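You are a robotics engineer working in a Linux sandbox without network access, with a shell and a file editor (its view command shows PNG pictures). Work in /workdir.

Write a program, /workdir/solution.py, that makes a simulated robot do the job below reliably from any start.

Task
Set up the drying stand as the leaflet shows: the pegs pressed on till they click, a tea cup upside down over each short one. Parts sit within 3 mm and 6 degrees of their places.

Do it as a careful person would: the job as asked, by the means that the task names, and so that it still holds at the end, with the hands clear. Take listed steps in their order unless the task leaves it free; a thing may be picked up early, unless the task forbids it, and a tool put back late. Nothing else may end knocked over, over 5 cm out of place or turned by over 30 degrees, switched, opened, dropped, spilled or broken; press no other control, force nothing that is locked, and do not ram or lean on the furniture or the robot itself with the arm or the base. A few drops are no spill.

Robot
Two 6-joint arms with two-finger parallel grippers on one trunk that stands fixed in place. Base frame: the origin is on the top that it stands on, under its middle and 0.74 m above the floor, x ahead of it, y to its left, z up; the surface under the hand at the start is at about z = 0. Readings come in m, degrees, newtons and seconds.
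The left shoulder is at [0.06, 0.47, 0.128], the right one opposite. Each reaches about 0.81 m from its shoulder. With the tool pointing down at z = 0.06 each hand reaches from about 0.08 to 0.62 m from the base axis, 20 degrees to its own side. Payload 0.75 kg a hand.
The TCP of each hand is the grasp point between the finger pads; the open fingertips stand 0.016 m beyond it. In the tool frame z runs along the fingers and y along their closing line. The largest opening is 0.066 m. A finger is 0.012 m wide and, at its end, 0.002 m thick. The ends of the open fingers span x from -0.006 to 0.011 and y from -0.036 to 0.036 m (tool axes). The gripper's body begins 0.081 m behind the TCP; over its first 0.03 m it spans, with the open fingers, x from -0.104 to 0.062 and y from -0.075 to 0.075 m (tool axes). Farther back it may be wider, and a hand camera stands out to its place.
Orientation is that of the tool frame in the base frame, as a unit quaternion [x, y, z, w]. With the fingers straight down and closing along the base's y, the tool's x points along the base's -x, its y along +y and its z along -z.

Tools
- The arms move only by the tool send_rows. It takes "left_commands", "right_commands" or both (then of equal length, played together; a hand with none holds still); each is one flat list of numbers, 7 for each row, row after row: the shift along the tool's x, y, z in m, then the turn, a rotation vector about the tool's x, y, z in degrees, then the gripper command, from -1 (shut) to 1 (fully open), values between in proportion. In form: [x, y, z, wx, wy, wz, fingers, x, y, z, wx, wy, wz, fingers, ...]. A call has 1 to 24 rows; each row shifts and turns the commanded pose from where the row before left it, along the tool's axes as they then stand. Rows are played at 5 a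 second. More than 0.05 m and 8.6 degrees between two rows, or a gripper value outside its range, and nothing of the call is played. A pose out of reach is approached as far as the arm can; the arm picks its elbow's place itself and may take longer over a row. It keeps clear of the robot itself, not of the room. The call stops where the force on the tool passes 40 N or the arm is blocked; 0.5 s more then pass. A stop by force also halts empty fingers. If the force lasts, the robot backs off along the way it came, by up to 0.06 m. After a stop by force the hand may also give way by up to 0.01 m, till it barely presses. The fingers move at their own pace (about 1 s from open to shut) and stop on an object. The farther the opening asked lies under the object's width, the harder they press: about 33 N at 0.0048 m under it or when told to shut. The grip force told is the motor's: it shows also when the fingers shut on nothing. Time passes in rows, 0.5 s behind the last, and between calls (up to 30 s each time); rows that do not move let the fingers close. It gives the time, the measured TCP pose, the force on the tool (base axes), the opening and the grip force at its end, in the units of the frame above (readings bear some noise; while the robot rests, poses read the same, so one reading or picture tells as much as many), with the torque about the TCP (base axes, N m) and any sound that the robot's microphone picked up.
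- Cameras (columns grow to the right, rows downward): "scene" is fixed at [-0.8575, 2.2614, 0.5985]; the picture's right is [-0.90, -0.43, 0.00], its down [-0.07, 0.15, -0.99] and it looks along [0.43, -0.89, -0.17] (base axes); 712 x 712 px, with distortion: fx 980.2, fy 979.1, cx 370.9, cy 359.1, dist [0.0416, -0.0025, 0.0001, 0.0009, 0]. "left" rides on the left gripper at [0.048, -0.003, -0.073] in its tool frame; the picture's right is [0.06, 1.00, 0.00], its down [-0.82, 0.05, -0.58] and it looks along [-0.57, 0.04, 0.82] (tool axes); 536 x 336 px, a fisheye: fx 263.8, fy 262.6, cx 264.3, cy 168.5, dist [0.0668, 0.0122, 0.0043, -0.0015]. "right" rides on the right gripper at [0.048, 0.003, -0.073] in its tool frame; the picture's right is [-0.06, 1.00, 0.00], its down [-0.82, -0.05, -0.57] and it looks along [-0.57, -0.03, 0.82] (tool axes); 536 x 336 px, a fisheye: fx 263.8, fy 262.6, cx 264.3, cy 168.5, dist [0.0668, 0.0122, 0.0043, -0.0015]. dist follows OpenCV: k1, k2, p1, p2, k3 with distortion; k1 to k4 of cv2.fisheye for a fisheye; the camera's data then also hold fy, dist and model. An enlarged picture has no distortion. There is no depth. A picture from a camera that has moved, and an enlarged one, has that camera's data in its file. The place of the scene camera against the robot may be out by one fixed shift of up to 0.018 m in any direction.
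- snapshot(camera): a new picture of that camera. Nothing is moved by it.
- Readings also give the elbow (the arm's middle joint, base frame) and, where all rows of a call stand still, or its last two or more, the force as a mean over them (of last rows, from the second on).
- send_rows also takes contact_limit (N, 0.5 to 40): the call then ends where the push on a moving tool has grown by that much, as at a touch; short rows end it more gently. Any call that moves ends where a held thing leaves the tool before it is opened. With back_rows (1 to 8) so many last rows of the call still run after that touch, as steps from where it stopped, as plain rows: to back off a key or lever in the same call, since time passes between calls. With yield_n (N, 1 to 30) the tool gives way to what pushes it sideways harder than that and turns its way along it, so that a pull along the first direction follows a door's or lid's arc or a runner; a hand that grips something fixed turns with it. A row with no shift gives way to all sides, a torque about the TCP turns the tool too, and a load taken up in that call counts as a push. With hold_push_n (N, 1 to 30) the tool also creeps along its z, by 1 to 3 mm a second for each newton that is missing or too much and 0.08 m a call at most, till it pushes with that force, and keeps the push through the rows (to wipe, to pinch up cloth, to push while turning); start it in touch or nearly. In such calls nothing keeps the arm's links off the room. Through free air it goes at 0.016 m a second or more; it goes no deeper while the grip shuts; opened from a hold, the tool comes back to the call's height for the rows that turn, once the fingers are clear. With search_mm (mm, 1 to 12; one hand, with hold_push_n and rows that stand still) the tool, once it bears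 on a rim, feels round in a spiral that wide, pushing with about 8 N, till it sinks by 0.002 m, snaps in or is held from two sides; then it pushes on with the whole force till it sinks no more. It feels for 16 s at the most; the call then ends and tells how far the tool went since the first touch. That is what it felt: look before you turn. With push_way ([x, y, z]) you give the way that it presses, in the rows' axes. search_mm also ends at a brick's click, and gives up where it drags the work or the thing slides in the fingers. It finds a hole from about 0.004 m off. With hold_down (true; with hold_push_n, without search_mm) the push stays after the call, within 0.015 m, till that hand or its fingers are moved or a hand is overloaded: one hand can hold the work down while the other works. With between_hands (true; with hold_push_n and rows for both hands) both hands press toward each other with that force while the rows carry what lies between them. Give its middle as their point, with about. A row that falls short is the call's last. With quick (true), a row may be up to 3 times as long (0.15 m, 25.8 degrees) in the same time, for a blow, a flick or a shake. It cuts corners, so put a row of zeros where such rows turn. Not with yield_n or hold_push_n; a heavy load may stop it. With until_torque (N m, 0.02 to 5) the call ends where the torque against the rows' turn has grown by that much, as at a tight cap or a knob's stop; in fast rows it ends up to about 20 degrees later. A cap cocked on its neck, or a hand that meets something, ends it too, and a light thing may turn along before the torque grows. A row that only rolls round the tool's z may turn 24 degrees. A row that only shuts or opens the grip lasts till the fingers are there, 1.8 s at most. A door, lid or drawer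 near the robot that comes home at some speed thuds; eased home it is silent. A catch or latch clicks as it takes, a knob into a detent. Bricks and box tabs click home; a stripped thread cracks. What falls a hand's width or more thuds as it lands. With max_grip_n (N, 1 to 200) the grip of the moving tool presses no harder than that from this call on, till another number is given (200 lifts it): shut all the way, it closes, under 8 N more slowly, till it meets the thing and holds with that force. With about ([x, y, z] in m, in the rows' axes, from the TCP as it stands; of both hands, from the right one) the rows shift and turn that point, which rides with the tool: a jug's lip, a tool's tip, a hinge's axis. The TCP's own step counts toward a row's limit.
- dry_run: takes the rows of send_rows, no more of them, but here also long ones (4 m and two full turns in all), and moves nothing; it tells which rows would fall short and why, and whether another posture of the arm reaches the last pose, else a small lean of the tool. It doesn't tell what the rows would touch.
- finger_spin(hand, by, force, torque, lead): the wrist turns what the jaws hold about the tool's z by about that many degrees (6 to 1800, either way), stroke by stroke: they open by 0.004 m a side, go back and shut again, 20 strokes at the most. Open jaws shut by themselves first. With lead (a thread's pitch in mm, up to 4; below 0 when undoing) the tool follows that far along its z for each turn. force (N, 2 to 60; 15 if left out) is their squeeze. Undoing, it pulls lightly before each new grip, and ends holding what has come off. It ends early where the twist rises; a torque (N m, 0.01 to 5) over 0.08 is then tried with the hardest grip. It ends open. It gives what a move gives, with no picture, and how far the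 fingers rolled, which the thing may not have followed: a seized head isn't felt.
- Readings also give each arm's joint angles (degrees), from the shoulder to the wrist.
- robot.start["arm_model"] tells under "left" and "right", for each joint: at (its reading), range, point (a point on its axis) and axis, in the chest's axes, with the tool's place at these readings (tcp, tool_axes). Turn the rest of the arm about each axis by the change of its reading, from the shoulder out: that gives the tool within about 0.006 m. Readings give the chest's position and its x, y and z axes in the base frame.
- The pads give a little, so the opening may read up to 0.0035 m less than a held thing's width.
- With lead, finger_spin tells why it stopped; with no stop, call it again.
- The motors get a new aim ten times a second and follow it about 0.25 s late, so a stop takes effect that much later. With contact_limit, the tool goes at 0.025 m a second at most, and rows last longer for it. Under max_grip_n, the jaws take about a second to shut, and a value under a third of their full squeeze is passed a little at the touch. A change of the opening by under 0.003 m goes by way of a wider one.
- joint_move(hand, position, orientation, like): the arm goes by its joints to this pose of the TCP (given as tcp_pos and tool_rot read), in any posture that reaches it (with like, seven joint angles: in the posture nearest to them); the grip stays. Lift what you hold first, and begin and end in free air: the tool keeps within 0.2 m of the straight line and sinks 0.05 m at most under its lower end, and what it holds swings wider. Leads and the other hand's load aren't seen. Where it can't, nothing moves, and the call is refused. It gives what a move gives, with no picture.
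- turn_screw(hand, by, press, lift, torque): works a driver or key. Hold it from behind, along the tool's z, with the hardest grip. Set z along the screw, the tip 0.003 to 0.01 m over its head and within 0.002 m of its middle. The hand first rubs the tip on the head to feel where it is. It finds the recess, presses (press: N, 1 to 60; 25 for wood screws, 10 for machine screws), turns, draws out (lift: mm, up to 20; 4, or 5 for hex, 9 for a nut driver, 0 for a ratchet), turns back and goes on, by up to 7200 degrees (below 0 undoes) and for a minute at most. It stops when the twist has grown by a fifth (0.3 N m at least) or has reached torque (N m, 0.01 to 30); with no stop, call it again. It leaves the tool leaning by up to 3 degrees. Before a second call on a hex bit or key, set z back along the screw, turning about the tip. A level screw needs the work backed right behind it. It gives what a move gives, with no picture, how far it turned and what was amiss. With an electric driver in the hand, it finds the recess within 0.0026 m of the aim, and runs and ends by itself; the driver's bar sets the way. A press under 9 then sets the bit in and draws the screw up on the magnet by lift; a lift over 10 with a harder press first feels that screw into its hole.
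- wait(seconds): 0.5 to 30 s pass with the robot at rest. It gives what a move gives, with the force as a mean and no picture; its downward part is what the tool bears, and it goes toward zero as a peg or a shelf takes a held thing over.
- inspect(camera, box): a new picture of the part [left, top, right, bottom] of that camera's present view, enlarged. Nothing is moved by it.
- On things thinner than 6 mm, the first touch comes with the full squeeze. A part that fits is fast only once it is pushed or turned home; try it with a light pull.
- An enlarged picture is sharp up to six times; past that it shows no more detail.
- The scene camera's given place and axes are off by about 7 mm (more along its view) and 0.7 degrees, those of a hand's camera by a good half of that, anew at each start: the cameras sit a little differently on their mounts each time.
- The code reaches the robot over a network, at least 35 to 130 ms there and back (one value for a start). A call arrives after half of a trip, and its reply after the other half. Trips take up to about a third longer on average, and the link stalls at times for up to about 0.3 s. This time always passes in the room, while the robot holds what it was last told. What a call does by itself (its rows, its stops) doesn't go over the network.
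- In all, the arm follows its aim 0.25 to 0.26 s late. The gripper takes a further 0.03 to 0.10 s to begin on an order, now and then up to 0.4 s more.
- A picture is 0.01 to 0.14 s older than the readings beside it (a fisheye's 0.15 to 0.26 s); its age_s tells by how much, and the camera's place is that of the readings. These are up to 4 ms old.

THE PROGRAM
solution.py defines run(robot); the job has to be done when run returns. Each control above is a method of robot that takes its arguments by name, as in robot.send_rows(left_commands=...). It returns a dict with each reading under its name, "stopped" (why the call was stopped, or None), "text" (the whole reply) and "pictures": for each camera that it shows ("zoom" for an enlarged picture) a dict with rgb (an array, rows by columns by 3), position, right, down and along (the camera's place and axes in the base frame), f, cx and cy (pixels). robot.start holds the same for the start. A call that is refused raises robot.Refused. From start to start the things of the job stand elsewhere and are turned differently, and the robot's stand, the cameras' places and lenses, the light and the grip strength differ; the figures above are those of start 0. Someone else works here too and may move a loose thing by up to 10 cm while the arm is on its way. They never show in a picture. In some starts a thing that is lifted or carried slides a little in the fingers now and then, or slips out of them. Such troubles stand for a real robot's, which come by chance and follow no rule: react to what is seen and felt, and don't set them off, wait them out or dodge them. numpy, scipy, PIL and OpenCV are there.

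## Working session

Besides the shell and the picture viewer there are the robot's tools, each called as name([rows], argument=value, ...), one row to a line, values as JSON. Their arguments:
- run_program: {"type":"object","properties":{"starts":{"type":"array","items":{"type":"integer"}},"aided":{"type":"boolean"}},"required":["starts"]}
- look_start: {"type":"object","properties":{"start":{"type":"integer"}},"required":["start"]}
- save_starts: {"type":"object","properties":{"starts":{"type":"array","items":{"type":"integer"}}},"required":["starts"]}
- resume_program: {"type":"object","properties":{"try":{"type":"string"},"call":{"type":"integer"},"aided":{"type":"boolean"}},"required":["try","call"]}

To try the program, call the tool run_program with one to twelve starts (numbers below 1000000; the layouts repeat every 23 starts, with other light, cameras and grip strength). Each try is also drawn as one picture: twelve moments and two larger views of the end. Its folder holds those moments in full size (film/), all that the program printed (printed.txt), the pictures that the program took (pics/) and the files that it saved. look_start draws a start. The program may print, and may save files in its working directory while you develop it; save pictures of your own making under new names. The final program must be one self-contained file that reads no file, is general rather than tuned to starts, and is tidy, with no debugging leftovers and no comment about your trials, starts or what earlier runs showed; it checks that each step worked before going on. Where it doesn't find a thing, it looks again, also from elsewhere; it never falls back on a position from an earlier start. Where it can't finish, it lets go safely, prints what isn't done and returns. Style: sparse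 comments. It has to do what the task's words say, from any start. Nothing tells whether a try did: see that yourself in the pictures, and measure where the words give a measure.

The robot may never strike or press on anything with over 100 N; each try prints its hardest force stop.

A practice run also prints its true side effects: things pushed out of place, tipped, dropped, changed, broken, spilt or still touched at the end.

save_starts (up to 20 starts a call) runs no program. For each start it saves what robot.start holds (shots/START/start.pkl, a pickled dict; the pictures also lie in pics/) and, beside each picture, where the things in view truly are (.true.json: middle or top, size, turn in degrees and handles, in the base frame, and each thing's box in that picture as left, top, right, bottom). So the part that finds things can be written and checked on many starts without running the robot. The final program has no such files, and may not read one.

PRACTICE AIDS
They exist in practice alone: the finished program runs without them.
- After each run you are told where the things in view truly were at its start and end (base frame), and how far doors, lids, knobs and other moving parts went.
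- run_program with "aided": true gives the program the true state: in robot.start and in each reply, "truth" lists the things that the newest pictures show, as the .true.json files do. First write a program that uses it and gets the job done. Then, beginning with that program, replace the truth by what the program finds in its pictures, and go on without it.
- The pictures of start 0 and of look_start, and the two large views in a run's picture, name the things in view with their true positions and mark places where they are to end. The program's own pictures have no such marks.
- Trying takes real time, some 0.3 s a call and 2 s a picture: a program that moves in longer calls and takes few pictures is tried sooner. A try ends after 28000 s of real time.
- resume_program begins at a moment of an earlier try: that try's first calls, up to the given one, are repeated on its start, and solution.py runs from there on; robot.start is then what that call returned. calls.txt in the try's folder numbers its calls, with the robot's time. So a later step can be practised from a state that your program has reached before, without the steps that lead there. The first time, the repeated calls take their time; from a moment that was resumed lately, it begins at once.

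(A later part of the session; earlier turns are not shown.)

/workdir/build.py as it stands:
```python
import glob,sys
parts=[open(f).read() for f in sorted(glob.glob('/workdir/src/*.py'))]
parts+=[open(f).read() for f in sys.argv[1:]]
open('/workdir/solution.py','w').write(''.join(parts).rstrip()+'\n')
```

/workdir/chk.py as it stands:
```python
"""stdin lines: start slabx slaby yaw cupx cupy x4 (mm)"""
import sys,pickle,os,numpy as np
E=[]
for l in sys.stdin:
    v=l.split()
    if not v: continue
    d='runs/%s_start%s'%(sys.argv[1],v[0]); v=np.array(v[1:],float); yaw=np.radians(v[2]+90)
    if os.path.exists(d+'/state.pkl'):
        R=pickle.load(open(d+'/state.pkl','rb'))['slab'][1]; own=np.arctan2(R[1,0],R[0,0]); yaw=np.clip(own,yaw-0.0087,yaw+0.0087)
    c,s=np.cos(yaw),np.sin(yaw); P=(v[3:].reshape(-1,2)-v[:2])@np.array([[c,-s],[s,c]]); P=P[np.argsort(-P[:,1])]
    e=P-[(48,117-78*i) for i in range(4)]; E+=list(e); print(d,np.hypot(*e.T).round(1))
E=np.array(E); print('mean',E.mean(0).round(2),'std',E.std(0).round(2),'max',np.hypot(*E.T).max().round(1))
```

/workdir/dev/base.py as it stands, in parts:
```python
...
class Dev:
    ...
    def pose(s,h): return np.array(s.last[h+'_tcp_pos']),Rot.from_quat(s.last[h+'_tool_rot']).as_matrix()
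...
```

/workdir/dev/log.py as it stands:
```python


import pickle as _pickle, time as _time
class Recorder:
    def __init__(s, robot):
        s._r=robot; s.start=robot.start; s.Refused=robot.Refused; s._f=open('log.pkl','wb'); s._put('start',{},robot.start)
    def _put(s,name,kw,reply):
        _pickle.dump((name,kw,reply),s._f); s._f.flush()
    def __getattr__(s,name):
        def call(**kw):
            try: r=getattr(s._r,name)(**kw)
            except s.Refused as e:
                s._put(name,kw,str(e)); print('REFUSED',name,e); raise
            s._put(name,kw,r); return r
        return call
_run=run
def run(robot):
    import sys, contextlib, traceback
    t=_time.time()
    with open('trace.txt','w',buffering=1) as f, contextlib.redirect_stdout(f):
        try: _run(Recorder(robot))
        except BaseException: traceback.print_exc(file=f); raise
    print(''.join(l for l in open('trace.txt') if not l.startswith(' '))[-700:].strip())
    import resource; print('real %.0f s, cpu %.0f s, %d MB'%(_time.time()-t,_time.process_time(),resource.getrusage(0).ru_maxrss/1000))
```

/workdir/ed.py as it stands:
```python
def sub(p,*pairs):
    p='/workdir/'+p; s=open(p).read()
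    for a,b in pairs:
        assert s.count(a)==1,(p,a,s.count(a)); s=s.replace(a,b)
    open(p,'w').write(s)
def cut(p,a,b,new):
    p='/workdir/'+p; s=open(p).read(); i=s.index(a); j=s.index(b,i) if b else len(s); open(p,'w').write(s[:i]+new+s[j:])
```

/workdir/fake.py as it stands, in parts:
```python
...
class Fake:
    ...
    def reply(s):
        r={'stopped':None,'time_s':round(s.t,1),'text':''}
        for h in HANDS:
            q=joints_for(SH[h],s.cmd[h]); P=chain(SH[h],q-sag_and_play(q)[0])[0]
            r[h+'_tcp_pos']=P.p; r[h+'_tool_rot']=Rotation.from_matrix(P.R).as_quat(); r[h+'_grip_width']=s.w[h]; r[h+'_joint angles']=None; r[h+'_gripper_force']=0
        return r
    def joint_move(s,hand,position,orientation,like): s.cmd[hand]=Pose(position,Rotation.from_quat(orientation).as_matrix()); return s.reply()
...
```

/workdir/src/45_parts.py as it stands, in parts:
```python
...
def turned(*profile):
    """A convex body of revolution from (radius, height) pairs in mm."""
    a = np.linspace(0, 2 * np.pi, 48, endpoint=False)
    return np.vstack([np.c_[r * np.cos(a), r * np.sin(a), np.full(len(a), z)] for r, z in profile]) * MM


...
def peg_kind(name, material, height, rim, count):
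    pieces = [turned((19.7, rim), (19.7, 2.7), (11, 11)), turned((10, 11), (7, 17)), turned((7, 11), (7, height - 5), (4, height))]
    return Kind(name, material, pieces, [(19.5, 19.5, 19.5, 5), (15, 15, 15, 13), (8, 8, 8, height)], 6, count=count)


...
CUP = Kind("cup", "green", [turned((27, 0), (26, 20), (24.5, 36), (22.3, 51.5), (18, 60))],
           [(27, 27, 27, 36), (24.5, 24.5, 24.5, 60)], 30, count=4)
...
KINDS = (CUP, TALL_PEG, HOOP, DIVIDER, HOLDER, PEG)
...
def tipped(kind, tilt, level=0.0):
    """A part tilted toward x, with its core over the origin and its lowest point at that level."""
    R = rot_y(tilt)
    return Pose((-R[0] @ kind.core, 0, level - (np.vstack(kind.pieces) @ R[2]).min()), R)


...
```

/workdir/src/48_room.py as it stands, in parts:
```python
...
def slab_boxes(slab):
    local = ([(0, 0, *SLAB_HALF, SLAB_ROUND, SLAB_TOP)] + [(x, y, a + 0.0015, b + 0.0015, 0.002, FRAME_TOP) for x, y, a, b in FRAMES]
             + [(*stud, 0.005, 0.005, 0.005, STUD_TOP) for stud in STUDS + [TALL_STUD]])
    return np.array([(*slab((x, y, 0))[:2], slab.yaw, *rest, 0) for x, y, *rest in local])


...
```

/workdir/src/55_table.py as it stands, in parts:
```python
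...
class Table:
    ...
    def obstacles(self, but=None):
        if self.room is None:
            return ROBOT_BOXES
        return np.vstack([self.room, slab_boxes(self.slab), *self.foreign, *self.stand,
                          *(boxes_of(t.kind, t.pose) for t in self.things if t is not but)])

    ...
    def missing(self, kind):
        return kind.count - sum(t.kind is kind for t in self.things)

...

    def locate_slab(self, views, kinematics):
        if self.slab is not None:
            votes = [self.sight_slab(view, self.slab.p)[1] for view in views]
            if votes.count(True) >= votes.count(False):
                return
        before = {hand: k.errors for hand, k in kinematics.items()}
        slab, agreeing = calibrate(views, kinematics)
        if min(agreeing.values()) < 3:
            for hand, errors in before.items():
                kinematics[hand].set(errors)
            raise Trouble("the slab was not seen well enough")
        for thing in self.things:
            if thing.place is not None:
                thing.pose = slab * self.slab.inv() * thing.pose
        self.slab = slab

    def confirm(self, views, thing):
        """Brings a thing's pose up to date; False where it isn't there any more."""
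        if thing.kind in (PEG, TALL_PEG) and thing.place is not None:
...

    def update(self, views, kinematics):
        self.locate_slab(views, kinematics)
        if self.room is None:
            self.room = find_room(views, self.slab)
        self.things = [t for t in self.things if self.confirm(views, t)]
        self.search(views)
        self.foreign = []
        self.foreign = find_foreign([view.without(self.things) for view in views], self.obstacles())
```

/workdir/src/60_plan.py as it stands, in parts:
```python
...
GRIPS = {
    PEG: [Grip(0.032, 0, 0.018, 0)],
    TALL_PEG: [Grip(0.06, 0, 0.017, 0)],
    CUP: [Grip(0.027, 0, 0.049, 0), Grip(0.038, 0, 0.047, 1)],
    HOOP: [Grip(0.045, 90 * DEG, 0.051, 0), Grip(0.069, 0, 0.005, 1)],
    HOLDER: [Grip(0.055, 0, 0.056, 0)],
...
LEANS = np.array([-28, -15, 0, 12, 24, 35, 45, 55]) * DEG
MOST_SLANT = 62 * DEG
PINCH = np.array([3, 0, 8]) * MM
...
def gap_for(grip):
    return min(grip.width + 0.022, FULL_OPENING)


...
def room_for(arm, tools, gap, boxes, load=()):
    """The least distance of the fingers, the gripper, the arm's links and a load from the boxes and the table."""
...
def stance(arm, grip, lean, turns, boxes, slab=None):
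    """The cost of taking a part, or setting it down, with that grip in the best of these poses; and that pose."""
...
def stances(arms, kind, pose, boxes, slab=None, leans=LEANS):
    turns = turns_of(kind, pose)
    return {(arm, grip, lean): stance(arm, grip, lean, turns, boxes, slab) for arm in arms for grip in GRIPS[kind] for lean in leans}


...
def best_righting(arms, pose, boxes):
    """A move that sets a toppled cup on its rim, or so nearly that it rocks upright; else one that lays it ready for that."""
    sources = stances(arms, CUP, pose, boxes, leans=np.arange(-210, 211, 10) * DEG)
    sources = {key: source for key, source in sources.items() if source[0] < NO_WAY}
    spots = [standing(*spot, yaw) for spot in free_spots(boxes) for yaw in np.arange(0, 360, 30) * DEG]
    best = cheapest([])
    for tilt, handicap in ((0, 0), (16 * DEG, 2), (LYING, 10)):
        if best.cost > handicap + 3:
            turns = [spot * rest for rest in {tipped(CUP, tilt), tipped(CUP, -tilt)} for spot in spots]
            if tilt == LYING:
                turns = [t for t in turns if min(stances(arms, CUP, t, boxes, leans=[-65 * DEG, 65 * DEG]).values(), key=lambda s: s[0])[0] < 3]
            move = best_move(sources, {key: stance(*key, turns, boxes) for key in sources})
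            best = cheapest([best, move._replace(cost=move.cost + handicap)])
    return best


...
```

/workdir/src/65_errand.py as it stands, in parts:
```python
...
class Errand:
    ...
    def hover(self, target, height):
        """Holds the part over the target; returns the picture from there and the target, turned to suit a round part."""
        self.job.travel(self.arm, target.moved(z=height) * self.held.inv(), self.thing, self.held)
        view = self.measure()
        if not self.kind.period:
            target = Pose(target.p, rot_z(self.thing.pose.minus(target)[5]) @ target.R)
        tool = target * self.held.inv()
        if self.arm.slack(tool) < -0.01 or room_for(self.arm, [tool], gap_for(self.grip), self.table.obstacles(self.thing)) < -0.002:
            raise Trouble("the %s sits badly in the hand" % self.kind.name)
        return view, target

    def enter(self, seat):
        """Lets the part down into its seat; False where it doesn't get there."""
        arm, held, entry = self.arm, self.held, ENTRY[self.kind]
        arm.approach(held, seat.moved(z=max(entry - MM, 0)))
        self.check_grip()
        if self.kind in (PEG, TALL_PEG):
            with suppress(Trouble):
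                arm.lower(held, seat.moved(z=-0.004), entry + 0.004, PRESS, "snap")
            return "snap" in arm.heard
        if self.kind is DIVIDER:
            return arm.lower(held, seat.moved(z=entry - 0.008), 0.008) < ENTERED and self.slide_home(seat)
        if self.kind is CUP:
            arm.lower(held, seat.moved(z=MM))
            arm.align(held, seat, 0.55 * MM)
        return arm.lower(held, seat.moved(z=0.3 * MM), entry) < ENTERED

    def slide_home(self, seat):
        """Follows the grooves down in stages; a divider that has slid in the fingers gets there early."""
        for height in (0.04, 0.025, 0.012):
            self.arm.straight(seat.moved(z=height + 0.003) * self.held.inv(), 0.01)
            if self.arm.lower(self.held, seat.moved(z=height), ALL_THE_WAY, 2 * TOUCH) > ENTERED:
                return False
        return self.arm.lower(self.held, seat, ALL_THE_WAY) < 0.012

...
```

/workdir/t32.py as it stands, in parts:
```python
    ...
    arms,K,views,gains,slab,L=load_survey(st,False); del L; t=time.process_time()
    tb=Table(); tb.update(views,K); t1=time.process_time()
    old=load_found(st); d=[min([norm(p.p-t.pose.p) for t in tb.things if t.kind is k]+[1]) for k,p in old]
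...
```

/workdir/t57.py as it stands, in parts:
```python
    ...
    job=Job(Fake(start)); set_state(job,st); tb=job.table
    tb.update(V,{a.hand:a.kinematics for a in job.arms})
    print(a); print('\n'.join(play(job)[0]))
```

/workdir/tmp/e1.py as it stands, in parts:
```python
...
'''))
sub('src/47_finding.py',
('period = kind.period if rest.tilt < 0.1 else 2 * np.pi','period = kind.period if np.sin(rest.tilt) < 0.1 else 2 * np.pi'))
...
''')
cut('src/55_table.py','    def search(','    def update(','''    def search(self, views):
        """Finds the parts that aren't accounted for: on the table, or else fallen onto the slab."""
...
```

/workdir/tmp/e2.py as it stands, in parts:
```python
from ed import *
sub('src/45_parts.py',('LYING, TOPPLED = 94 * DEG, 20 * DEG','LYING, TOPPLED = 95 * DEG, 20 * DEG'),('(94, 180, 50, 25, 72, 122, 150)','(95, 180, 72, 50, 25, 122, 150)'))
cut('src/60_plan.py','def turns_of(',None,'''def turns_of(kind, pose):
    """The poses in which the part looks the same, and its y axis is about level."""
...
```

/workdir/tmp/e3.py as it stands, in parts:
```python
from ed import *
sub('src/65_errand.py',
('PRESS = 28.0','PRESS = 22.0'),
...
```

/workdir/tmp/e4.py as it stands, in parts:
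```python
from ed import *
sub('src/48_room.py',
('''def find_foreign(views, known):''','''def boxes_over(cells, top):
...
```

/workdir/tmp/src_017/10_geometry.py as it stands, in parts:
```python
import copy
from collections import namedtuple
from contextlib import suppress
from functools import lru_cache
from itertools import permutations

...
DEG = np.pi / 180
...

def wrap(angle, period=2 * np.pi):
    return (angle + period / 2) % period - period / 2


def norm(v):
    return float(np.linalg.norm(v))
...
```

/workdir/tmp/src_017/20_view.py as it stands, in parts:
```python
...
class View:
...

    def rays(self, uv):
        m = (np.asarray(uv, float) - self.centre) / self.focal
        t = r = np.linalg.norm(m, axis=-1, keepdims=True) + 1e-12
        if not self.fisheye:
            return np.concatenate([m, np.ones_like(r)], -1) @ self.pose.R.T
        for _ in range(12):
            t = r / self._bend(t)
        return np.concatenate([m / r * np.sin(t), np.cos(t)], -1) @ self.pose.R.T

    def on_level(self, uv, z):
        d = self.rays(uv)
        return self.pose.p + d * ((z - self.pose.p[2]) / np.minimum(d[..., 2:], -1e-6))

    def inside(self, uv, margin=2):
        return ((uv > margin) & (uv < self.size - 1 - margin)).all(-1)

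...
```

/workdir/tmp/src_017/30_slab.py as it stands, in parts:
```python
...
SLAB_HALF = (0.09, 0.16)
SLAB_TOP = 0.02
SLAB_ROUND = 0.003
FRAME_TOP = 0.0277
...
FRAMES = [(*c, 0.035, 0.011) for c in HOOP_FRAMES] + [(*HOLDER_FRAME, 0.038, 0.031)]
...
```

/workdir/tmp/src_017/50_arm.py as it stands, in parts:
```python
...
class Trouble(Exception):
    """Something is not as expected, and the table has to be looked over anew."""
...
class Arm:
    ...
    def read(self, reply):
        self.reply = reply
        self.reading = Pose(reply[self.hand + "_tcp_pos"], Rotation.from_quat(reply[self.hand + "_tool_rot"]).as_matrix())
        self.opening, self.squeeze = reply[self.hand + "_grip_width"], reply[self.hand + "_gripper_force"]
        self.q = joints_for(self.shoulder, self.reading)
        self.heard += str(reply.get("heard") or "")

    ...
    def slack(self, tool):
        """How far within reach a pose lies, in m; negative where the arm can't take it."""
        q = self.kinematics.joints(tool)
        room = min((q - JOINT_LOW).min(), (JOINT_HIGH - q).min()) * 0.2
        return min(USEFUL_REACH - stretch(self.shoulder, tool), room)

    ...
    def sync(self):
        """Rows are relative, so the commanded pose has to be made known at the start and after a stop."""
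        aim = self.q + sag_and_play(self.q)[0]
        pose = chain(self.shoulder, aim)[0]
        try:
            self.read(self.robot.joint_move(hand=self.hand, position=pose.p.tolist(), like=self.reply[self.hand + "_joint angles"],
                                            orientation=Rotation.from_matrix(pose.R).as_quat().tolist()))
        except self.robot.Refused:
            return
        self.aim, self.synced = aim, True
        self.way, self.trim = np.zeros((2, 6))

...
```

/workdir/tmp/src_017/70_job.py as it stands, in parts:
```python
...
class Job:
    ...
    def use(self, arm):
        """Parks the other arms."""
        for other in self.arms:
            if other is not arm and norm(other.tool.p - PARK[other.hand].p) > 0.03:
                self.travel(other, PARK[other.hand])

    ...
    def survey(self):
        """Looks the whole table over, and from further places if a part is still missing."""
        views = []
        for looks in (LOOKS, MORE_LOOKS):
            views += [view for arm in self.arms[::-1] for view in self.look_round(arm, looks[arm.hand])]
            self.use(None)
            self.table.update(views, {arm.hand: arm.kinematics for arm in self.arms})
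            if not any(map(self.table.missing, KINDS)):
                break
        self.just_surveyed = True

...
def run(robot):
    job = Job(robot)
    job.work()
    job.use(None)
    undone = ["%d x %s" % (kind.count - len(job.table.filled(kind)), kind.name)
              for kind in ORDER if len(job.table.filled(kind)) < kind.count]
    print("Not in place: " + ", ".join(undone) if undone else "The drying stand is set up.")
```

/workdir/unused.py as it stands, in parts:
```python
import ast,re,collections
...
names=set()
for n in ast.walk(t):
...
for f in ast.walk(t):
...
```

```bash
cd /workdir; cat > tmp/e5.py <<'EOF'
from ed import *
sub('src/10_geometry.py',
('import copy\n','''"""Sets up the drying stand with the two hand cameras.

The hands look the table over, which gives the arms' true geometry, the slab, the parts and the obstacles.
Each part is then taken, measured in the hand, let down gently into its place and checked there.
Whenever something is not as expected, the hand is cleared and the table is looked over anew.
"""
import copy
'''),
('''def wrap(angle, period=2 * np.pi):
    return (angle + period / 2) % period - period / 2


''',''))
sub('src/20_view.py',
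('''    def on_level(self, uv, z):
        d = self.rays(uv)
        return self.pose.p + d * ((z - self.pose.p[2]) / np.minimum(d[..., 2:], -1e-6))

''',''))
import re
s=open('/workdir/src/20_view.py').read(); print('rays' , [f for f in __import__('glob').glob('/workdir/src/*.py') if '.rays(' in open(f).read()])
cut('src/20_view.py','    def rays(','    def inside(','')
sub('src/45_parts.py',
('''    pieces = [turned((19.7, rim), (19.7, 2.7), (11, 11)), turned((10, 11), (7, 17)), turned((7, 11), (7, height - 5), (4, height))]
''','''    pieces = [turned((19.7, rim), (19.7, 2.7), (11, 11)), turned((10, 11), (7, 17)),
              turned((7, 11), (7, height - 5), (4, height))]
'''))
sub('src/48_room.py',
('''    local = ([(0, 0, *SLAB_HALF, SLAB_ROUND, SLAB_TOP)] + [(x, y, a + 0.0015, b + 0.0015, 0.002, FRAME_TOP) for x, y, a, b in FRAMES]
''','''    local = ([(0, 0, *SLAB_HALF, SLAB_ROUND, SLAB_TOP)]
             + [(x, y, a + 0.0015, b + 0.0015, 0.002, FRAME_TOP) for x, y, a, b in FRAMES]
'''))
sub('src/50_arm.py',
('''            self.read(self.robot.joint_move(hand=self.hand, position=pose.p.tolist(), like=self.reply[self.hand + "_joint angles"],
                                            orientation=Rotation.from_matrix(pose.R).as_quat().tolist()))
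''','''            self.read(self.robot.joint_move(hand=self.hand, position=pose.p.tolist(),
                                            orientation=Rotation.from_matrix(pose.R).as_quat().tolist(),
                                            like=self.reply[self.hand + "_joint angles"]))
'''))
sub('src/60_plan.py',
('''    return {(arm, grip, lean): stance(arm, grip, lean, turns, boxes, slab) for arm in arms for grip in GRIPS[kind] for lean in leans}
''','''    return {key: stance(*key, turns, boxes, slab) for key in product(arms, GRIPS[kind], leans)}
'''),
('''"""A move that sets a toppled cup on its rim, or so nearly that it rocks upright; else one that lays it ready for that."""''',
 '''"""A move that sets a toppled cup on its rim, or so nearly that it rocks upright, or else lays it ready for that."""'''),
('''                turns = [t for t in turns if min(stances(arms, CUP, t, boxes, leans=[-65 * DEG, 65 * DEG]).values(), key=lambda s: s[0])[0] < 3]
''','''                turns = [turn for turn in turns
                         if any(s[0] < 3 for s in stances(arms, CUP, turn, boxes, leans=RIGHTING_LEANS).values())]
'''),
('''leans=np.arange(-210, 211, 10) * DEG)''','leans=ANY_LEAN)'),
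('''for rest in {tipped(CUP, tilt), tipped(CUP, -tilt)} for spot in spots]''','''for rest in (tipped(CUP, t) for t in {tilt, -tilt}) for spot in spots]'''),
('MOST_SLANT = ','RIGHTING_LEANS, ANY_LEAN = np.array([-65, 65]) * DEG, np.arange(-210, 211, 10) * DEG\nMOST_SLANT = '))
sub('src/10_geometry.py',('import permutations','import permutations, product'))
sub('src/65_errand.py',
('''        if self.arm.slack(tool) < -0.01 or room_for(self.arm, [tool], gap_for(self.grip), self.table.obstacles(self.thing)) < -0.002:
''','''        room = room_for(self.arm, [tool], gap_for(self.grip), self.table.obstacles(self.thing))
        if self.arm.slack(tool) < -0.01 or room < -0.002:
'''))
sub('src/55_table.py',
('''    def locate_slab(self, views, kinematics):
''','''    def locate_slab(self, views, kinematics):
        """Makes sure of the slab's pose; False where the pictures don't show it well enough."""
'''),
('''            if votes.count(True) >= votes.count(False):
                return
''','''            if votes.count(True) >= votes.count(False):
                return True
'''),
('''            raise Trouble("the slab was not seen well enough")
''','''            return False
'''),
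('''        self.slab = slab

''','''        self.slab = slab
        return True

'''),
('''    def update(self, views, kinematics):
        self.locate_slab(views, kinematics)
''','''    def update(self, views):
'''))
sub('src/70_job.py',
('''and from further places if a part is still missing."""''','''and from further places if something is still missing."""'''),
('''            self.table.update(views, {arm.hand: arm.kinematics for arm in self.arms})
            if not any(map(self.table.missing, KINDS)):
                break
''','''            slab_seen = self.table.locate_slab(views, {arm.hand: arm.kinematics for arm in self.arms})
            if slab_seen:
                self.table.update(views)
                if not any(map(self.table.missing, KINDS)):
                    break
        if not slab_seen:
            raise Trouble("the slab was not seen well enough")
'''),
('''    job.use(None)
    undone''','''    with suppress(Trouble):
        job.use(None)
    undone'''))
for f in ('30_slab','46_boxes','25_hand','40_calibration','45_parts','47_finding','48_room','50_arm','55_table','60_plan','65_errand','10_geometry','20_view'):
    p='/workdir/src/%s.py'%f; s=open(p).read().rstrip('\n')+'\n\n\n'; open(p,'w').write(s)
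EOF
PYTHONPATH=. python tmp/e5.py; python build.py; python unused.py; sed -i 's/tb.update(views,K)/tb.locate_slab(views,K); tb.update(views)/' t32.py; sed -i 's/tb.update(V,{a.hand:a.kinematics for a in job.arms})/tb.update(V)/' t57.py
export OMP_NUM_THREADS=1 OPENBLAS_NUM_THREADS=1; python t32.py 0 & python t57.py 016_start80:1 017_start92:1; wait; python fake.py 17 | cut -d'|' -f2
```

```text
rays []
[]
triple blanks 1
0 15 1.7 mm 8 35s 195 MB
016_start80:1
cup tilt 64 [ 0.5  -0.21  0.04] right cost 5.0 rel 35 slant 29->35 h 27 to [ 0.43 -0.16  0.02] tilt 0 place 1 5s
cup tilt 0 [ 0.34 -0.51  0.03] right cost 0.0 rel 0 slant 0->0 h 27 to [ 0.44 -0.24  0.02] tilt 0 place 2 4s
cup tilt 0 [ 0.31 -0.42  0.03] right cost 0.0 rel 0 slant 0->0 h 27 to [ 0.44 -0.32  0.02] tilt 0 place 3 2s
017_start92:1
cup tilt 0 [ 0.44 -0.4   0.03] right cost 0.0 rel 0 slant 0->0 h 27 to [ 0.42 -0.11  0.02] tilt 0 place 1 5s
cup tilt 0 [ 0.48 -0.49  0.03] right cost 0.0 rel 0 slant 0->0 h 27 to [ 0.43 -0.19  0.02] tilt 0 place 2 3s
cup tilt 96 [ 0.41 -0.36  0.02] right cost 10.3 rel 100 slant 4->5 h 27 to [ 0.31 -0.5   0.03] tilt 95 place None 11s
cup tilt 95 [ 0.34 -0.5   0.03] right cost 4.0 rel 55 slant 40->55 h 27 to [ 0.43 -0.27  0.02] tilt 0 place 3 1s
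  l0 r0 r0 r0 r2 r0 r0 r0 l1 l0 l0 RELAY-l3 l0 r0 r3 r0 34 s
```

```bash
cd /workdir; python - <<'EOF'
import re,glob
for p in glob.glob('src/*.py'):
    s=open(p).read(); t=re.sub(r'\n{4,}','\n\n\n',s)
    if t!=s: print(p); open(p,'w').write(t)
EOF
python build.py; python unused.py; python build.py dev/trace.py dev/log.py; cp -r src tmp/src_020
```

```text
[]
triple blanks 1
```

run_program(starts=[107,108,109,110,111,112,113,114,115,116,118,123])

```text
start 107: the program ran to its end; ended at 699 s after 373 calls; force stops 0; side effects: none; picture: runs/020_start107/film.png
truly, at the start (base frame, m): 
truly, at the end (base frame, m): stone slab middle [0.363, -0.065, 0.016], turned -87.0 degrees; small tea cup middle [0.405, 0.054, 0.05], turned -133.0 degrees; saucer hoop middle [0.32, -0.047, 0.058], turned 93.0 degrees; small tea cup middle [0.418, -0.179, 0.05], turned 117.0 degrees; saucer hoop middle [0.316, 0.024, 0.058], turned 93.0 degrees; small tea cup middle [0.409, -0.024, 0.05], turned 139.0 degrees; saucer hoop middle [0.314, 0.06, 0.058], turned 93.0 degrees; small tea cup middle [0.412, -0.103, 0.05], turned 110.0 degrees; saucer hoop middle [0.319, -0.012, 0.058], turned -87.0 degrees; spoon holder middle [0.323, -0.114, 0.055], turned -87.0 degrees; teal divider middle [0.323, -0.115, 0.068], turned 3.0 degrees; tall flask peg middle [0.328, -0.19, 0.076], turned -18.0 degrees; clear housing middle [0.338, 0.445, 0.049], turned 90.0 degrees; clear housing middle [0.243, 0.445, 0.049], turned 90.0 degrees; swan neck spout middle [0.286, 0.36, 0.078], turned 0.0 degrees; clear housing middle [0.433, 0.445, 0.049], turned 90.0 degrees
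MISSED hoop [ 0.3 -1.2  5.2 -0.4 -0.3 -0.1] 
The drying stand is set up.
real 1220 s, cpu 80 s, 202 MB

start 108: the program ran to its end; ended at 1177 s after 623 calls; force stops 0; side effects: none; picture: runs/020_start108/film.png
truly, at the start (base frame, m): 
truly, at the end (base frame, m): stone slab middle [0.34, -0.139, 0.016], turned -86.0 degrees; small tea cup middle [0.39, -0.174, 0.05], turned -53.0 degrees; saucer hoop middle [0.29, -0.014, 0.058], turned -86.0 degrees; small tea cup middle [0.38, -0.018, 0.05], turned -128.0 degrees; saucer hoop middle [0.293, -0.049, 0.058], turned -87.0 degrees; small tea cup middle [0.396, -0.252, 0.05], turned -19.0 degrees; saucer hoop middle [0.296, -0.122, 0.058], turned -86.0 degrees; small tea cup middle [0.385, -0.096, 0.05], turned 20.0 degrees; saucer hoop middle [0.295, -0.085, 0.058], turned -86.0 degrees; spoon holder middle [0.301, -0.187, 0.055], turned 94.0 degrees; teal divider middle [0.301, -0.187, 0.068], turned 4.0 degrees; tall flask peg middle [0.306, -0.263, 0.075], turned -21.0 degrees; clear housing middle [0.338, 0.345, 0.049], turned 90.0 degrees; clear housing middle [0.243, 0.345, 0.049], turned 90.0 degrees; flow knob middle [0.238, 0.435, 0.013], turned -90.0 degrees; yellow drain cap middle [0.238, 0.495, 0.011], turned -90.0 degrees
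MISSED short peg [ 1.6  1.9 12.1  0.1 -0.8 -0.5] 
MISSED short peg [-0.2  0.7 11.9  0.1 -0.2 -0.4] 
MISSED short peg [ 0.5  1.  12.   0.3 -0.3 -0.4] 
MISSED short peg [-0.6  1.2 11.8  0.1 -0.4 -0.3] 
Looking again: the right arm was stopped: stopped in row 8 (right hand): the held thing left the tool; the commanded pose is now the measured one
Looking again: the right arm was stopped: stopped in row 4 (right hand): the held thing left the tool; the commanded pose is now the measured one
MISSED hoop [ 0.8 -0.8  4.9 -0.2 -0.1 -0.3] 
MISSED spoon holder [ 1.5  1.6  8.4  0.8 -0.9 -0.2] 
MISSED tall peg [ 1.5  1.8 11.4  0.2 -0.6  0.2] 
The drying stand is set up.
real 1899 s, cpu 119 s, 215 MB

start 109: the program ran to its end; ended at 821 s after 474 calls; force stops 0; side effects: none; picture: runs/020_start109/film.png
truly, at the start (base frame, m): 
truly, at the end (base frame, m): stone slab middle [0.385, -0.087, 0.016], turned -88.0 degrees; small tea cup middle [0.432, -0.045, 0.05], turned 128.0 degrees; saucer hoop middle [0.341, -0.032, 0.058], turned 92.0 degrees; small tea cup middle [0.429, 0.033, 0.05], turned -34.0 degrees; saucer hoop middle [0.343, -0.068, 0.058], turned 92.0 degrees; small tea cup middle [0.433, -0.124, 0.05], turned -60.0 degrees; saucer hoop middle [0.339, 0.04, 0.058], turned -88.0 degrees; small tea cup middle [0.437, -0.201, 0.05], turned 65.0 degrees; saucer hoop middle [0.34, 0.004, 0.058], turned -88.0 degrees; spoon holder middle [0.345, -0.134, 0.055], turned 91.0 degrees; teal divider middle [0.344, -0.134, 0.068], turned 1.0 degrees; tall flask peg middle [0.347, -0.21, 0.075], turned -72.0 degrees; clear housing middle [0.243, 0.445, 0.049], turned 90.0 degrees; clear housing middle [0.338, 0.445, 0.049], turned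 90.0 degrees; clear housing middle [0.433, 0.445, 0.049], turned 90.0 degrees; flow knob middle [0.238, 0.535, 0.013], turned -90.0 degrees
MISSED short peg [ 0.6  1.8 12.4  0.6 -0.9  0.2] 
MISSED short peg [ 0.4  1.9 12.6  0.5 -0.7  0.6] 
MISSED hoop [ 1.1 -1.   5.  -0.4 -0.3  0. ] 
The drying stand is set up.
real 1430 s, cpu 87 s, 201 MB

start 110: the program ran to its end; ended at 704 s after 368 calls; force stops 0; side effects: none; picture: runs/020_start110/film.png
truly, at the start (base frame, m): 
truly, at the end (base frame, m): stone slab middle [0.363, -0.082, 0.016], turned -90.0 degrees; small tea cup middle [0.411, -0.12, 0.05], turned 88.0 degrees; saucer hoop middle [0.321, -0.062, 0.058], turned 90.0 degrees; small tea cup middle [0.409, 0.036, 0.05], turned -53.0 degrees; saucer hoop middle [0.32, -0.026, 0.058], turned 90.0 degrees; small tea cup middle [0.41, -0.198, 0.05], turned 43.0 degrees; saucer hoop middle [0.321, 0.046, 0.058], turned -90.0 degrees; small tea cup middle [0.411, -0.044, 0.05], turned 83.0 degrees; saucer hoop middle [0.32, 0.01, 0.058], turned -90.0 degrees; spoon holder middle [0.32, -0.129, 0.055], turned 90.0 degrees; teal divider middle [0.32, -0.129, 0.068], turned 0.0 degrees; tall flask peg middle [0.321, -0.204, 0.075], turned -129.0 degrees; clear housing middle [0.338, 0.395, 0.049], turned 90.0 degrees; clear housing middle [0.243, 0.395, 0.049], turned 90.0 degrees; clear housing middle [0.433, 0.395, 0.049], turned 90.0 degrees; swan neck spout middle [0.286, 0.31, 0.078], turned 0.0 degrees
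The drying stand is set up.
real 1174 s, cpu 79 s, 201 MB

start 111: the program ran to its end; ended at 849 s after 447 calls; force stops 0; side effects: none; picture: runs/020_start111/film.png
truly, at the start (base frame, m): 
truly, at the end (base frame, m): stone slab middle [0.361, -0.08, 0.016], turned -84.0 degrees; small tea cup middle [0.404, -0.036, 0.05], turned -55.0 degrees; saucer hoop middle [0.305, 0.043, 0.058], turned 96.0 degrees; small tea cup middle [0.413, -0.113, 0.05], turned 103.0 degrees; saucer hoop middle [0.309, 0.007, 0.058], turned 96.0 degrees; small tea cup middle [0.421, -0.189, 0.05], turned -95.0 degrees; saucer hoop middle [0.317, -0.064, 0.058], turned -84.0 degrees; small tea cup middle [0.396, 0.041, 0.05], turned 128.0 degrees; saucer hoop middle [0.313, -0.029, 0.058], turned 96.0 degrees; spoon holder middle [0.325, -0.13, 0.055], turned -83.0 degrees; teal divider middle [0.325, -0.131, 0.068], turned 7.0 degrees; tall flask peg middle [0.333, -0.206, 0.075], turned -61.0 degrees; swan neck spout middle [0.286, 0.36, 0.078], turned 0.0 degrees; small slotted block middle [0.271, 0.204, 0.01], turned -94.0 degrees
MISSED divider [-1.9 -0.9 61.4 -0.3  0.2  0. ] 
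The drying stand is set up.
real 1376 s, cpu 91 s, 199 MB

start 112: the program ran to its end; ended at 752 s after 414 calls; force stops 0; side effects: none; picture: runs/020_start112/film.png
truly, at the start (base frame, m): 
truly, at the end (base frame, m): stone slab middle [0.347, -0.167, 0.016], turned -86.0 degrees; small tea cup middle [0.388, -0.048, 0.05], turned -151.0 degrees; saucer hoop middle [0.297, -0.042, 0.058], turned 94.0 degrees; small tea cup middle [0.392, -0.125, 0.05], turned 136.0 degrees; saucer hoop middle [0.303, -0.149, 0.058], turned -86.0 degrees; small tea cup middle [0.402, -0.281, 0.05], turned -36.0 degrees; saucer hoop middle [0.299, -0.077, 0.058], turned 94.0 degrees; small tea cup middle [0.398, -0.203, 0.05], turned -7.0 degrees; saucer hoop middle [0.302, -0.114, 0.058], turned -86.0 degrees; spoon holder middle [0.308, -0.215, 0.055], turned -86.0 degrees; teal divider middle [0.308, -0.216, 0.068], turned 4.0 degrees; tall flask peg middle [0.313, -0.291, 0.075], turned 96.0 degrees; clear housing middle [0.338, 0.345, 0.049], turned 90.0 degrees; clear housing middle [0.243, 0.345, 0.049], turned 90.0 degrees; flow knob middle [0.238, 0.435, 0.013], turned -90.0 degrees; yellow drain cap middle [0.238, 0.495, 0.011], turned -90.0 degrees
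MISSED short peg [ 1.2  1.4 11.7  0.4 -0.3 -0.2] 
MISSED hoop [ 0.6 -0.7  4.5 -0.4 -0.  -0.1] 
The drying stand is set up.
real 1313 s, cpu 79 s, 199 MB

start 113: the program ran to its end; ended at 748 s after 407 calls; force stops 0; side effects: none; picture: runs/020_start113/film.png
truly, at the start (base frame, m): 
truly, at the end (base frame, m): stone slab middle [0.405, -0.14, 0.016], turned -90.0 degrees; small tea cup middle [0.452, -0.256, 0.05], turned -81.0 degrees; saucer hoop middle [0.364, -0.048, 0.058], turned 90.0 degrees; small tea cup middle [0.453, -0.022, 0.05], turned -58.0 degrees; saucer hoop middle [0.364, -0.119, 0.058], turned -90.0 degrees; small tea cup middle [0.453, -0.179, 0.05], turned -119.0 degrees; saucer hoop middle [0.364, -0.012, 0.058], turned 90.0 degrees; small tea cup middle [0.454, -0.1, 0.05], turned -176.0 degrees; saucer hoop middle [0.363, -0.084, 0.058], turned -90.0 degrees; spoon holder middle [0.363, -0.185, 0.055], turned 90.0 degrees; teal divider middle [0.363, -0.185, 0.068], turned 0.0 degrees; tall flask peg middle [0.363, -0.261, 0.075], turned -165.0 degrees; clear housing middle [0.338, 0.345, 0.049], turned 90.0 degrees; clear housing middle [0.243, 0.345, 0.049], turned 90.0 degrees; flow knob middle [0.238, 0.435, 0.013], turned -90.0 degrees; clear housing middle [0.433, 0.345, 0.049], turned 90.0 degrees
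MISSED short peg [ 0.1  0.3 11.7  0.2 -0.1  0.1] 
MISSED hoop [ 0.8 -0.   4.8  0.2 -0.2  0.2] 
MISSED hoop [ 1.3  2.   5.4  0.4 -0.7 -0.1] 
The drying stand is set up.
real 1245 s, cpu 81 s, 203 MB

start 114: the program ran to its end; ended at 934 s after 505 calls; force stops 0; side effects: none; picture: runs/020_start114/film.png
truly, at the start (base frame, m): 
truly, at the end (base frame, m): stone slab middle [0.387, -0.115, 0.016], turned -91.0 degrees; small tea cup middle [0.433, -0.231, 0.05], turned -62.0 degrees; saucer hoop middle [0.346, -0.023, 0.058], turned -91.0 degrees; small tea cup middle [0.435, -0.075, 0.05], turned 142.0 degrees; saucer hoop middle [0.345, -0.058, 0.058], turned 89.0 degrees; small tea cup middle [0.435, 0.002, 0.05], turned -65.0 degrees; saucer hoop middle [0.345, -0.095, 0.058], turned 89.0 degrees; small tea cup middle [0.434, -0.154, 0.05], turned 87.0 degrees; saucer hoop middle [0.346, 0.014, 0.058], turned -90.0 degrees; spoon holder middle [0.345, -0.16, 0.055], turned -90.0 degrees; teal divider middle [0.344, -0.16, 0.068], turned 0.0 degrees; tall flask peg middle [0.344, -0.236, 0.075], turned -29.0 degrees; clear housing middle [0.338, 0.395, 0.049], turned 90.0 degrees; clear housing middle [0.243, 0.395, 0.049], turned 90.0 degrees; swan neck spout middle [0.286, 0.31, 0.078], turned 0.0 degrees; clear housing middle [0.433, 0.395, 0.049], turned 90.0 degrees
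MISSED short peg [ 2.3 -1.9 11.8 -0.8 -0.9 -0.3] 
MISSED short peg [ 2.8  0.9 12.1  0.6 -0.9 -0.3] 
MISSED hoop [ 0.6 -1.3  4.8 -0.4 -0.2 -0.2] 
MISSED hoop [ 0.9 -2.   4.8 -0.3 -0.2 -0.1] 
Looking again: the spoon holder is no longer where it was
The drying stand is set up.
real 1518 s, cpu 91 s, 209 MB

start 115: the program ran to its end; ended at 772 s after 407 calls; force stops 0; side effects: none; picture: runs/020_start115/film.png
truly, at the start (base frame, m): 
truly, at the end (base frame, m): stone slab middle [0.376, -0.148, 0.016], turned -86.0 degrees; small tea cup middle [0.421, -0.106, 0.05], turned -11.0 degrees; saucer hoop middle [0.328, -0.059, 0.058], turned 94.0 degrees; small tea cup middle [0.415, -0.028, 0.05], turned -129.0 degrees; saucer hoop middle [0.331, -0.096, 0.058], turned -86.0 degrees; small tea cup middle [0.427, -0.183, 0.05], turned 88.0 degrees; saucer hoop middle [0.333, -0.132, 0.058], turned -86.0 degrees; small tea cup middle [0.432, -0.261, 0.05], turned 132.0 degrees; saucer hoop middle [0.325, -0.024, 0.058], turned 94.0 degrees; spoon holder middle [0.337, -0.197, 0.055], turned -86.0 degrees; teal divider middle [0.337, -0.197, 0.068], turned -176.0 degrees; tall flask peg middle [0.343, -0.273, 0.075], turned -51.0 degrees; clear housing middle [0.243, 0.345, 0.049], turned 90.0 degrees; clear housing middle [0.338, 0.345, 0.049], turned 90.0 degrees; flow knob middle [0.238, 0.435, 0.013], turned -90.0 degrees; yellow drain cap middle [0.238, 0.495, 0.011], turned -90.0 degrees
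The drying stand is set up.
real 1303 s, cpu 90 s, 202 MB

start 116: the program ran to its end; ended at 746 s after 393 calls; force stops 0; side effects: none; picture: runs/020_start116/film.png
truly, at the start (base frame, m): stone slab middle [0.387, -0.123, 0.016], turned -89.0 degrees; small tea cup middle [0.333, -0.367, 0.03], turned 104.0 degrees; saucer hoop middle [0.406, 0.25, 0.038], turned -92.0 degrees; small tea cup middle [0.278, -0.48, 0.03], turned 100.0 degrees; saucer hoop middle [0.331, 0.108, 0.038], turned -70.0 degrees; small tea cup middle [0.49, -0.359, 0.03], turned 73.0 degrees; saucer hoop middle [0.575, 0.157, 0.038], turned -110.0 degrees; small tea cup middle [0.447, -0.438, 0.03], turned 87.0 degrees; saucer hoop middle [0.43, 0.073, 0.038], turned -105.0 degrees; spoon holder middle [0.308, -0.579, 0.035], turned -42.0 degrees; teal divider middle [0.25, 0.167, 0.05], turned -54.0 degrees; short peg middle [0.178, 0.008, 0.024], turned -89.0 degrees; short peg middle [0.237, -0.203, 0.024], turned 98.0 degrees; short peg middle [0.12, -0.168, 0.024], turned 40.0 degrees; short peg middle [0.222, 0.078, 0.024], turned 51.0 degrees; tall flask peg middle [0.081, -0.325, 0.055], turned -109.0 degrees
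truly, at the end (base frame, m): stone slab middle [0.387, -0.123, 0.016], turned -89.0 degrees; small tea cup middle [0.434, -0.004, 0.05], turned -71.0 degrees; saucer hoop middle [0.345, -0.103, 0.058], turned 90.0 degrees; small tea cup middle [0.436, -0.238, 0.05], turned 130.0 degrees; saucer hoop middle [0.344, -0.032, 0.058], turned -89.0 degrees; small tea cup middle [0.436, -0.161, 0.05], turned 66.0 degrees; saucer hoop middle [0.344, 0.005, 0.058], turned 91.0 degrees; small tea cup middle [0.435, -0.083, 0.05], turned 137.0 degrees; saucer hoop middle [0.345, -0.068, 0.058], turned -89.0 degrees; spoon holder middle [0.345, -0.169, 0.055], turned 91.0 degrees; teal divider middle [0.345, -0.168, 0.068], turned 1.0 degrees; tall flask peg middle [0.347, -0.245, 0.075], turned -85.0 degrees; clear housing middle [0.338, 0.395, 0.049], turned 90.0 degrees; clear housing middle [0.243, 0.395, 0.049], turned 90.0 degrees; clear housing middle [0.433, 0.395, 0.049], turned 90.0 degrees; swan neck spout middle [0.286, 0.31, 0.078], turned 0.0 degrees
The drying stand is set up.
real 1293 s, cpu 82 s, 201 MB

start 118: the program ran to its end; ended at 898 s after 446 calls; force stops 0; side effects: none; picture: runs/020_start118/film.png
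truly, at the start (base frame, m): 
truly, at the end (base frame, m): stone slab middle [0.388, -0.095, 0.016], turned -85.0 degrees; small tea cup middle [0.426, 0.025, 0.05], turned -134.0 degrees; saucer hoop middle [0.335, 0.029, 0.058], turned 94.0 degrees; small tea cup middle [0.432, -0.052, 0.05], turned -177.0 degrees; saucer hoop middle [0.344, -0.079, 0.058], turned 94.0 degrees; small tea cup middle [0.445, -0.207, 0.05], turned -100.0 degrees; saucer hoop middle [0.339, -0.008, 0.058], turned 95.0 degrees; small tea cup middle [0.438, -0.13, 0.05], turned -88.0 degrees; saucer hoop middle [0.341, -0.043, 0.058], turned 95.0 degrees; spoon holder middle [0.349, -0.144, 0.055], turned 95.0 degrees; teal divider middle [0.349, -0.144, 0.068], turned -175.0 degrees; tall flask peg middle [0.356, -0.22, 0.075], turned -157.0 degrees; clear housing middle [0.338, 0.445, 0.049], turned 90.0 degrees; clear housing middle [0.243, 0.445, 0.049], turned 90.0 degrees; swan neck spout middle [0.286, 0.36, 0.078], turned 0.0 degrees; clear housing middle [0.433, 0.445, 0.049], turned 90.0 degrees
Looking again: the cup is no longer where it was
The drying stand is set up.
real 1435 s, cpu 90 s, 207 MB

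start 123: the program ran to its end; ended at 873 s after 462 calls; force stops 0; side effects: none; picture: runs/020_start123/film.png
truly, at the start (base frame, m): 
truly, at the end (base frame, m): stone slab middle [0.386, -0.076, 0.016], turned -92.0 degrees; small tea cup middle [0.434, -0.116, 0.05], turned 128.0 degrees; saucer hoop middle [0.347, 0.017, 0.058], turned 88.0 degrees; small tea cup middle [0.432, -0.196, 0.05], turned 96.0 degrees; saucer hoop middle [0.345, -0.019, 0.058], turned 88.0 degrees; small tea cup middle [0.436, -0.038, 0.05], turned 129.0 degrees; saucer hoop middle [0.345, -0.056, 0.058], turned 88.0 degrees; small tea cup middle [0.437, 0.039, 0.05], turned -34.0 degrees; saucer hoop middle [0.348, 0.053, 0.058], turned 88.0 degrees; spoon holder middle [0.343, -0.121, 0.055], turned 88.0 degrees; teal divider middle [0.343, -0.12, 0.068], turned 179.0 degrees; tall flask peg middle [0.341, -0.197, 0.075], turned 163.0 degrees; clear housing middle [0.338, 0.445, 0.049], turned 90.0 degrees; clear housing middle [0.243, 0.445, 0.049], turned 90.0 degrees; swan neck spout middle [0.286, 0.36, 0.078], turned 0.0 degrees; clear housing middle [0.433, 0.445, 0.049], turned 90.0 degrees
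MISSED short peg [ 1.8 -2.8 10.8 -0.7 -0.8 -0.1] 
Looking again: the short peg is no longer where it was
MISSED spoon holder [ 1.3  0.3  6.6  0.4 -0.1 -0.1] 
The drying stand is set up.
real 1445 s, cpu 91 s, 240 MB
```

```bash
cd /workdir; ls runs | tail -13 | tr '\n' ' '; echo; diff -r src tmp/src_020 && echo "src unchanged"; grep -E "PLAN cup|Looking|GIVE UP|examine|HEARD|SURVEY" runs/020_start108/trace.txt | cut -c1-170
python chk.py 020 <<'EOF'
107 363 -65 -87 405 54 418 -179 409 -24 412 -103
108 340 -139 -86 390 -174 380 -18 396 -252 385 -96
109 385 -87 -88 432 -45 429 33 433 -124 437 -201
110 363 -82 -90 411 -120 409 36 410 -198 411 -44
111 361 -80 -84 404 -36 413 -113 421 -189 396 41
112 347 -167 -86 388 -48 392 -125 402 -281 398 -203
113 405 -140 -90 452 -256 453 -22 453 -179 454 -100
114 387 -115 -91 433 -231 435 -75 435 2 434 -154
115 376 -148 -86 421 -106 415 -28 427 -183 432 -261
116 387 -123 -89 434 -4 436 -238 436 -161 435 -83
118 388 -95 -85 426 25 432 -52 445 -207 438 -130
123 386 -76 -92 434 -116 432 -196 436 -38 437 39
EOF
```

```text
019_start99 020_start107 020_start108 020_start109 020_start110 020_start111 020_start112 020_start113 020_start114 020_start115 020_start116 020_start118 020_start123 
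src unchanged
 examine 0.85 [ 0.43  -0.406  0.03 ] tilt 0
 examine 0.89 [ 0.346 -0.545  0.03 ] tilt 0
 examine 0.87 [ 0.46  -0.489  0.03 ] tilt 0
 examine 0.84 [ 0.352 -0.41   0.03 ] tilt 0
 SURVEY [('cup', None, 0.43, -0.406), ('cup', None, 0.346, -0.545), ('cup', None, 0.46, -0.489), ('cup', None, 0.352, -0.41), ('tall ', None, 0.109, -0.242), ('hoop', Non
 PLAN cup right cost 0.3 lean 12 turn 0 [ 0.346 -0.545 -0.   ] tilt 0 -> 0 [ 0.387 -0.015  0.02 ] 0 320.3
 PLAN cup right cost 0.3 lean 12 turn 0 [ 0.388 -0.013  0.02 ] tilt 0 -> 0 [ 0.387 -0.015  0.02 ] 0 365.9
 PLAN cup right cost 0.0 lean 0 turn 0 [ 0.46  -0.489 -0.   ] tilt 0 -> 1 [ 0.393 -0.093  0.02 ] 0 403.7
 PLAN cup right cost 0.0 lean 0 turn 0 [ 0.43  -0.406 -0.   ] tilt 0 -> 2 [ 0.399 -0.171  0.02 ] 0 446.6
 GIVE UP 462.6 [ 0.432 -0.398  0.133] 0.0002 time_s: 462.6 left_tcp_pos: [0.2941, 0.4498, 0.3124] left_tool_rot: [-0.004, 1.0, 0.017, 0.005] left_contact_force: [0.7, -0.
Looking again: the right arm was stopped: stopped in row 8 (right hand): the held thing left the tool; the commanded pose is now the measured one
 examine 0.85 [ 0.412 -0.348  0.023] tilt 96
 SURVEY [('cup', None, 0.385, -0.017), ('cup', 1, 0.392, -0.092), ('cup', None, 0.352, -0.41), ('tall ', None, 0.109, -0.242), ('hoop', None, 0.344, 0.071), ('hoop', None
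 PLAN cup right cost 0.3 lean 12 turn 0 [ 0.385 -0.017  0.02 ] tilt 0 -> 0 [ 0.387 -0.015  0.02 ] 0 539.3
 PLAN cup right cost 0.0 lean 0 turn 0 [ 0.352 -0.41  -0.   ] tilt 0 -> 2 [ 0.399 -0.171  0.02 ] 0 624.8
 PLAN cup right cost 6.8 lean 70 turn 0 [ 0.421 -0.376  0.026] tilt 96 -> None [ 0.307 -0.404  0.007] 16 659.7
 PLAN cup right cost 0.0 lean 0 turn 0 [ 0.311 -0.407 -0.   ] tilt 0 -> 3 [ 0.405 -0.248  0.02 ] 0 688.1
 GIVE UP 708.1 [ 0.31  -0.409  0.082] 0.0 time_s: 708.1 left_tcp_pos: [0.2967, 0.4509, 0.3123] left_tool_rot: [-0.007, 1.0, 0.015, 0.007] left_contact_force: [0.0, 0.0, 0
Looking again: the right arm was stopped: stopped in row 4 (right hand): the held thing left the tool; the commanded pose is now the measured one
 SURVEY [('cup', 0, 0.387, -0.014), ('cup', 1, 0.392, -0.092), ('cup', 2, 0.399, -0.17), ('tall ', None, 0.109, -0.242), ('hoop', None, 0.344, 0.071), ('hoop', None, 0.56
 PLAN cup right cost 0.0 lean 0 turn 0 [ 0.31  -0.406 -0.   ] tilt 0 -> 3 [ 0.405 -0.248  0.02 ] 0 783.0
runs/020_start107 [0.5 0.5 1.9 0.9]
runs/020_start108 [1.3 0.5 0.9 0.8]
runs/020_start109 [1.7 1.6 1.3 1.6]
runs/020_start110 [1.3 1.4 0.7 2. ]
runs/020_start111 [0.6 0.6 0.7 2.3]
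runs/020_start112 [1.6 0.3 0.6 1.2]
runs/020_start113 [1.3 1.5 0.2 1.3]
runs/020_start114 [1.6 1.7 0.8 1.7]
runs/020_start115 [1.8 0.5 1.2 1.3]
runs/020_start116 [2.2 1.1 0.3 2.2]
runs/020_start118 [1.5 0.3 1.6 1.7]
runs/020_start123 [0.7 1.  1.1 2.1]
mean [-0.12  0.27] std [0.93 0.87] max 2.3
```

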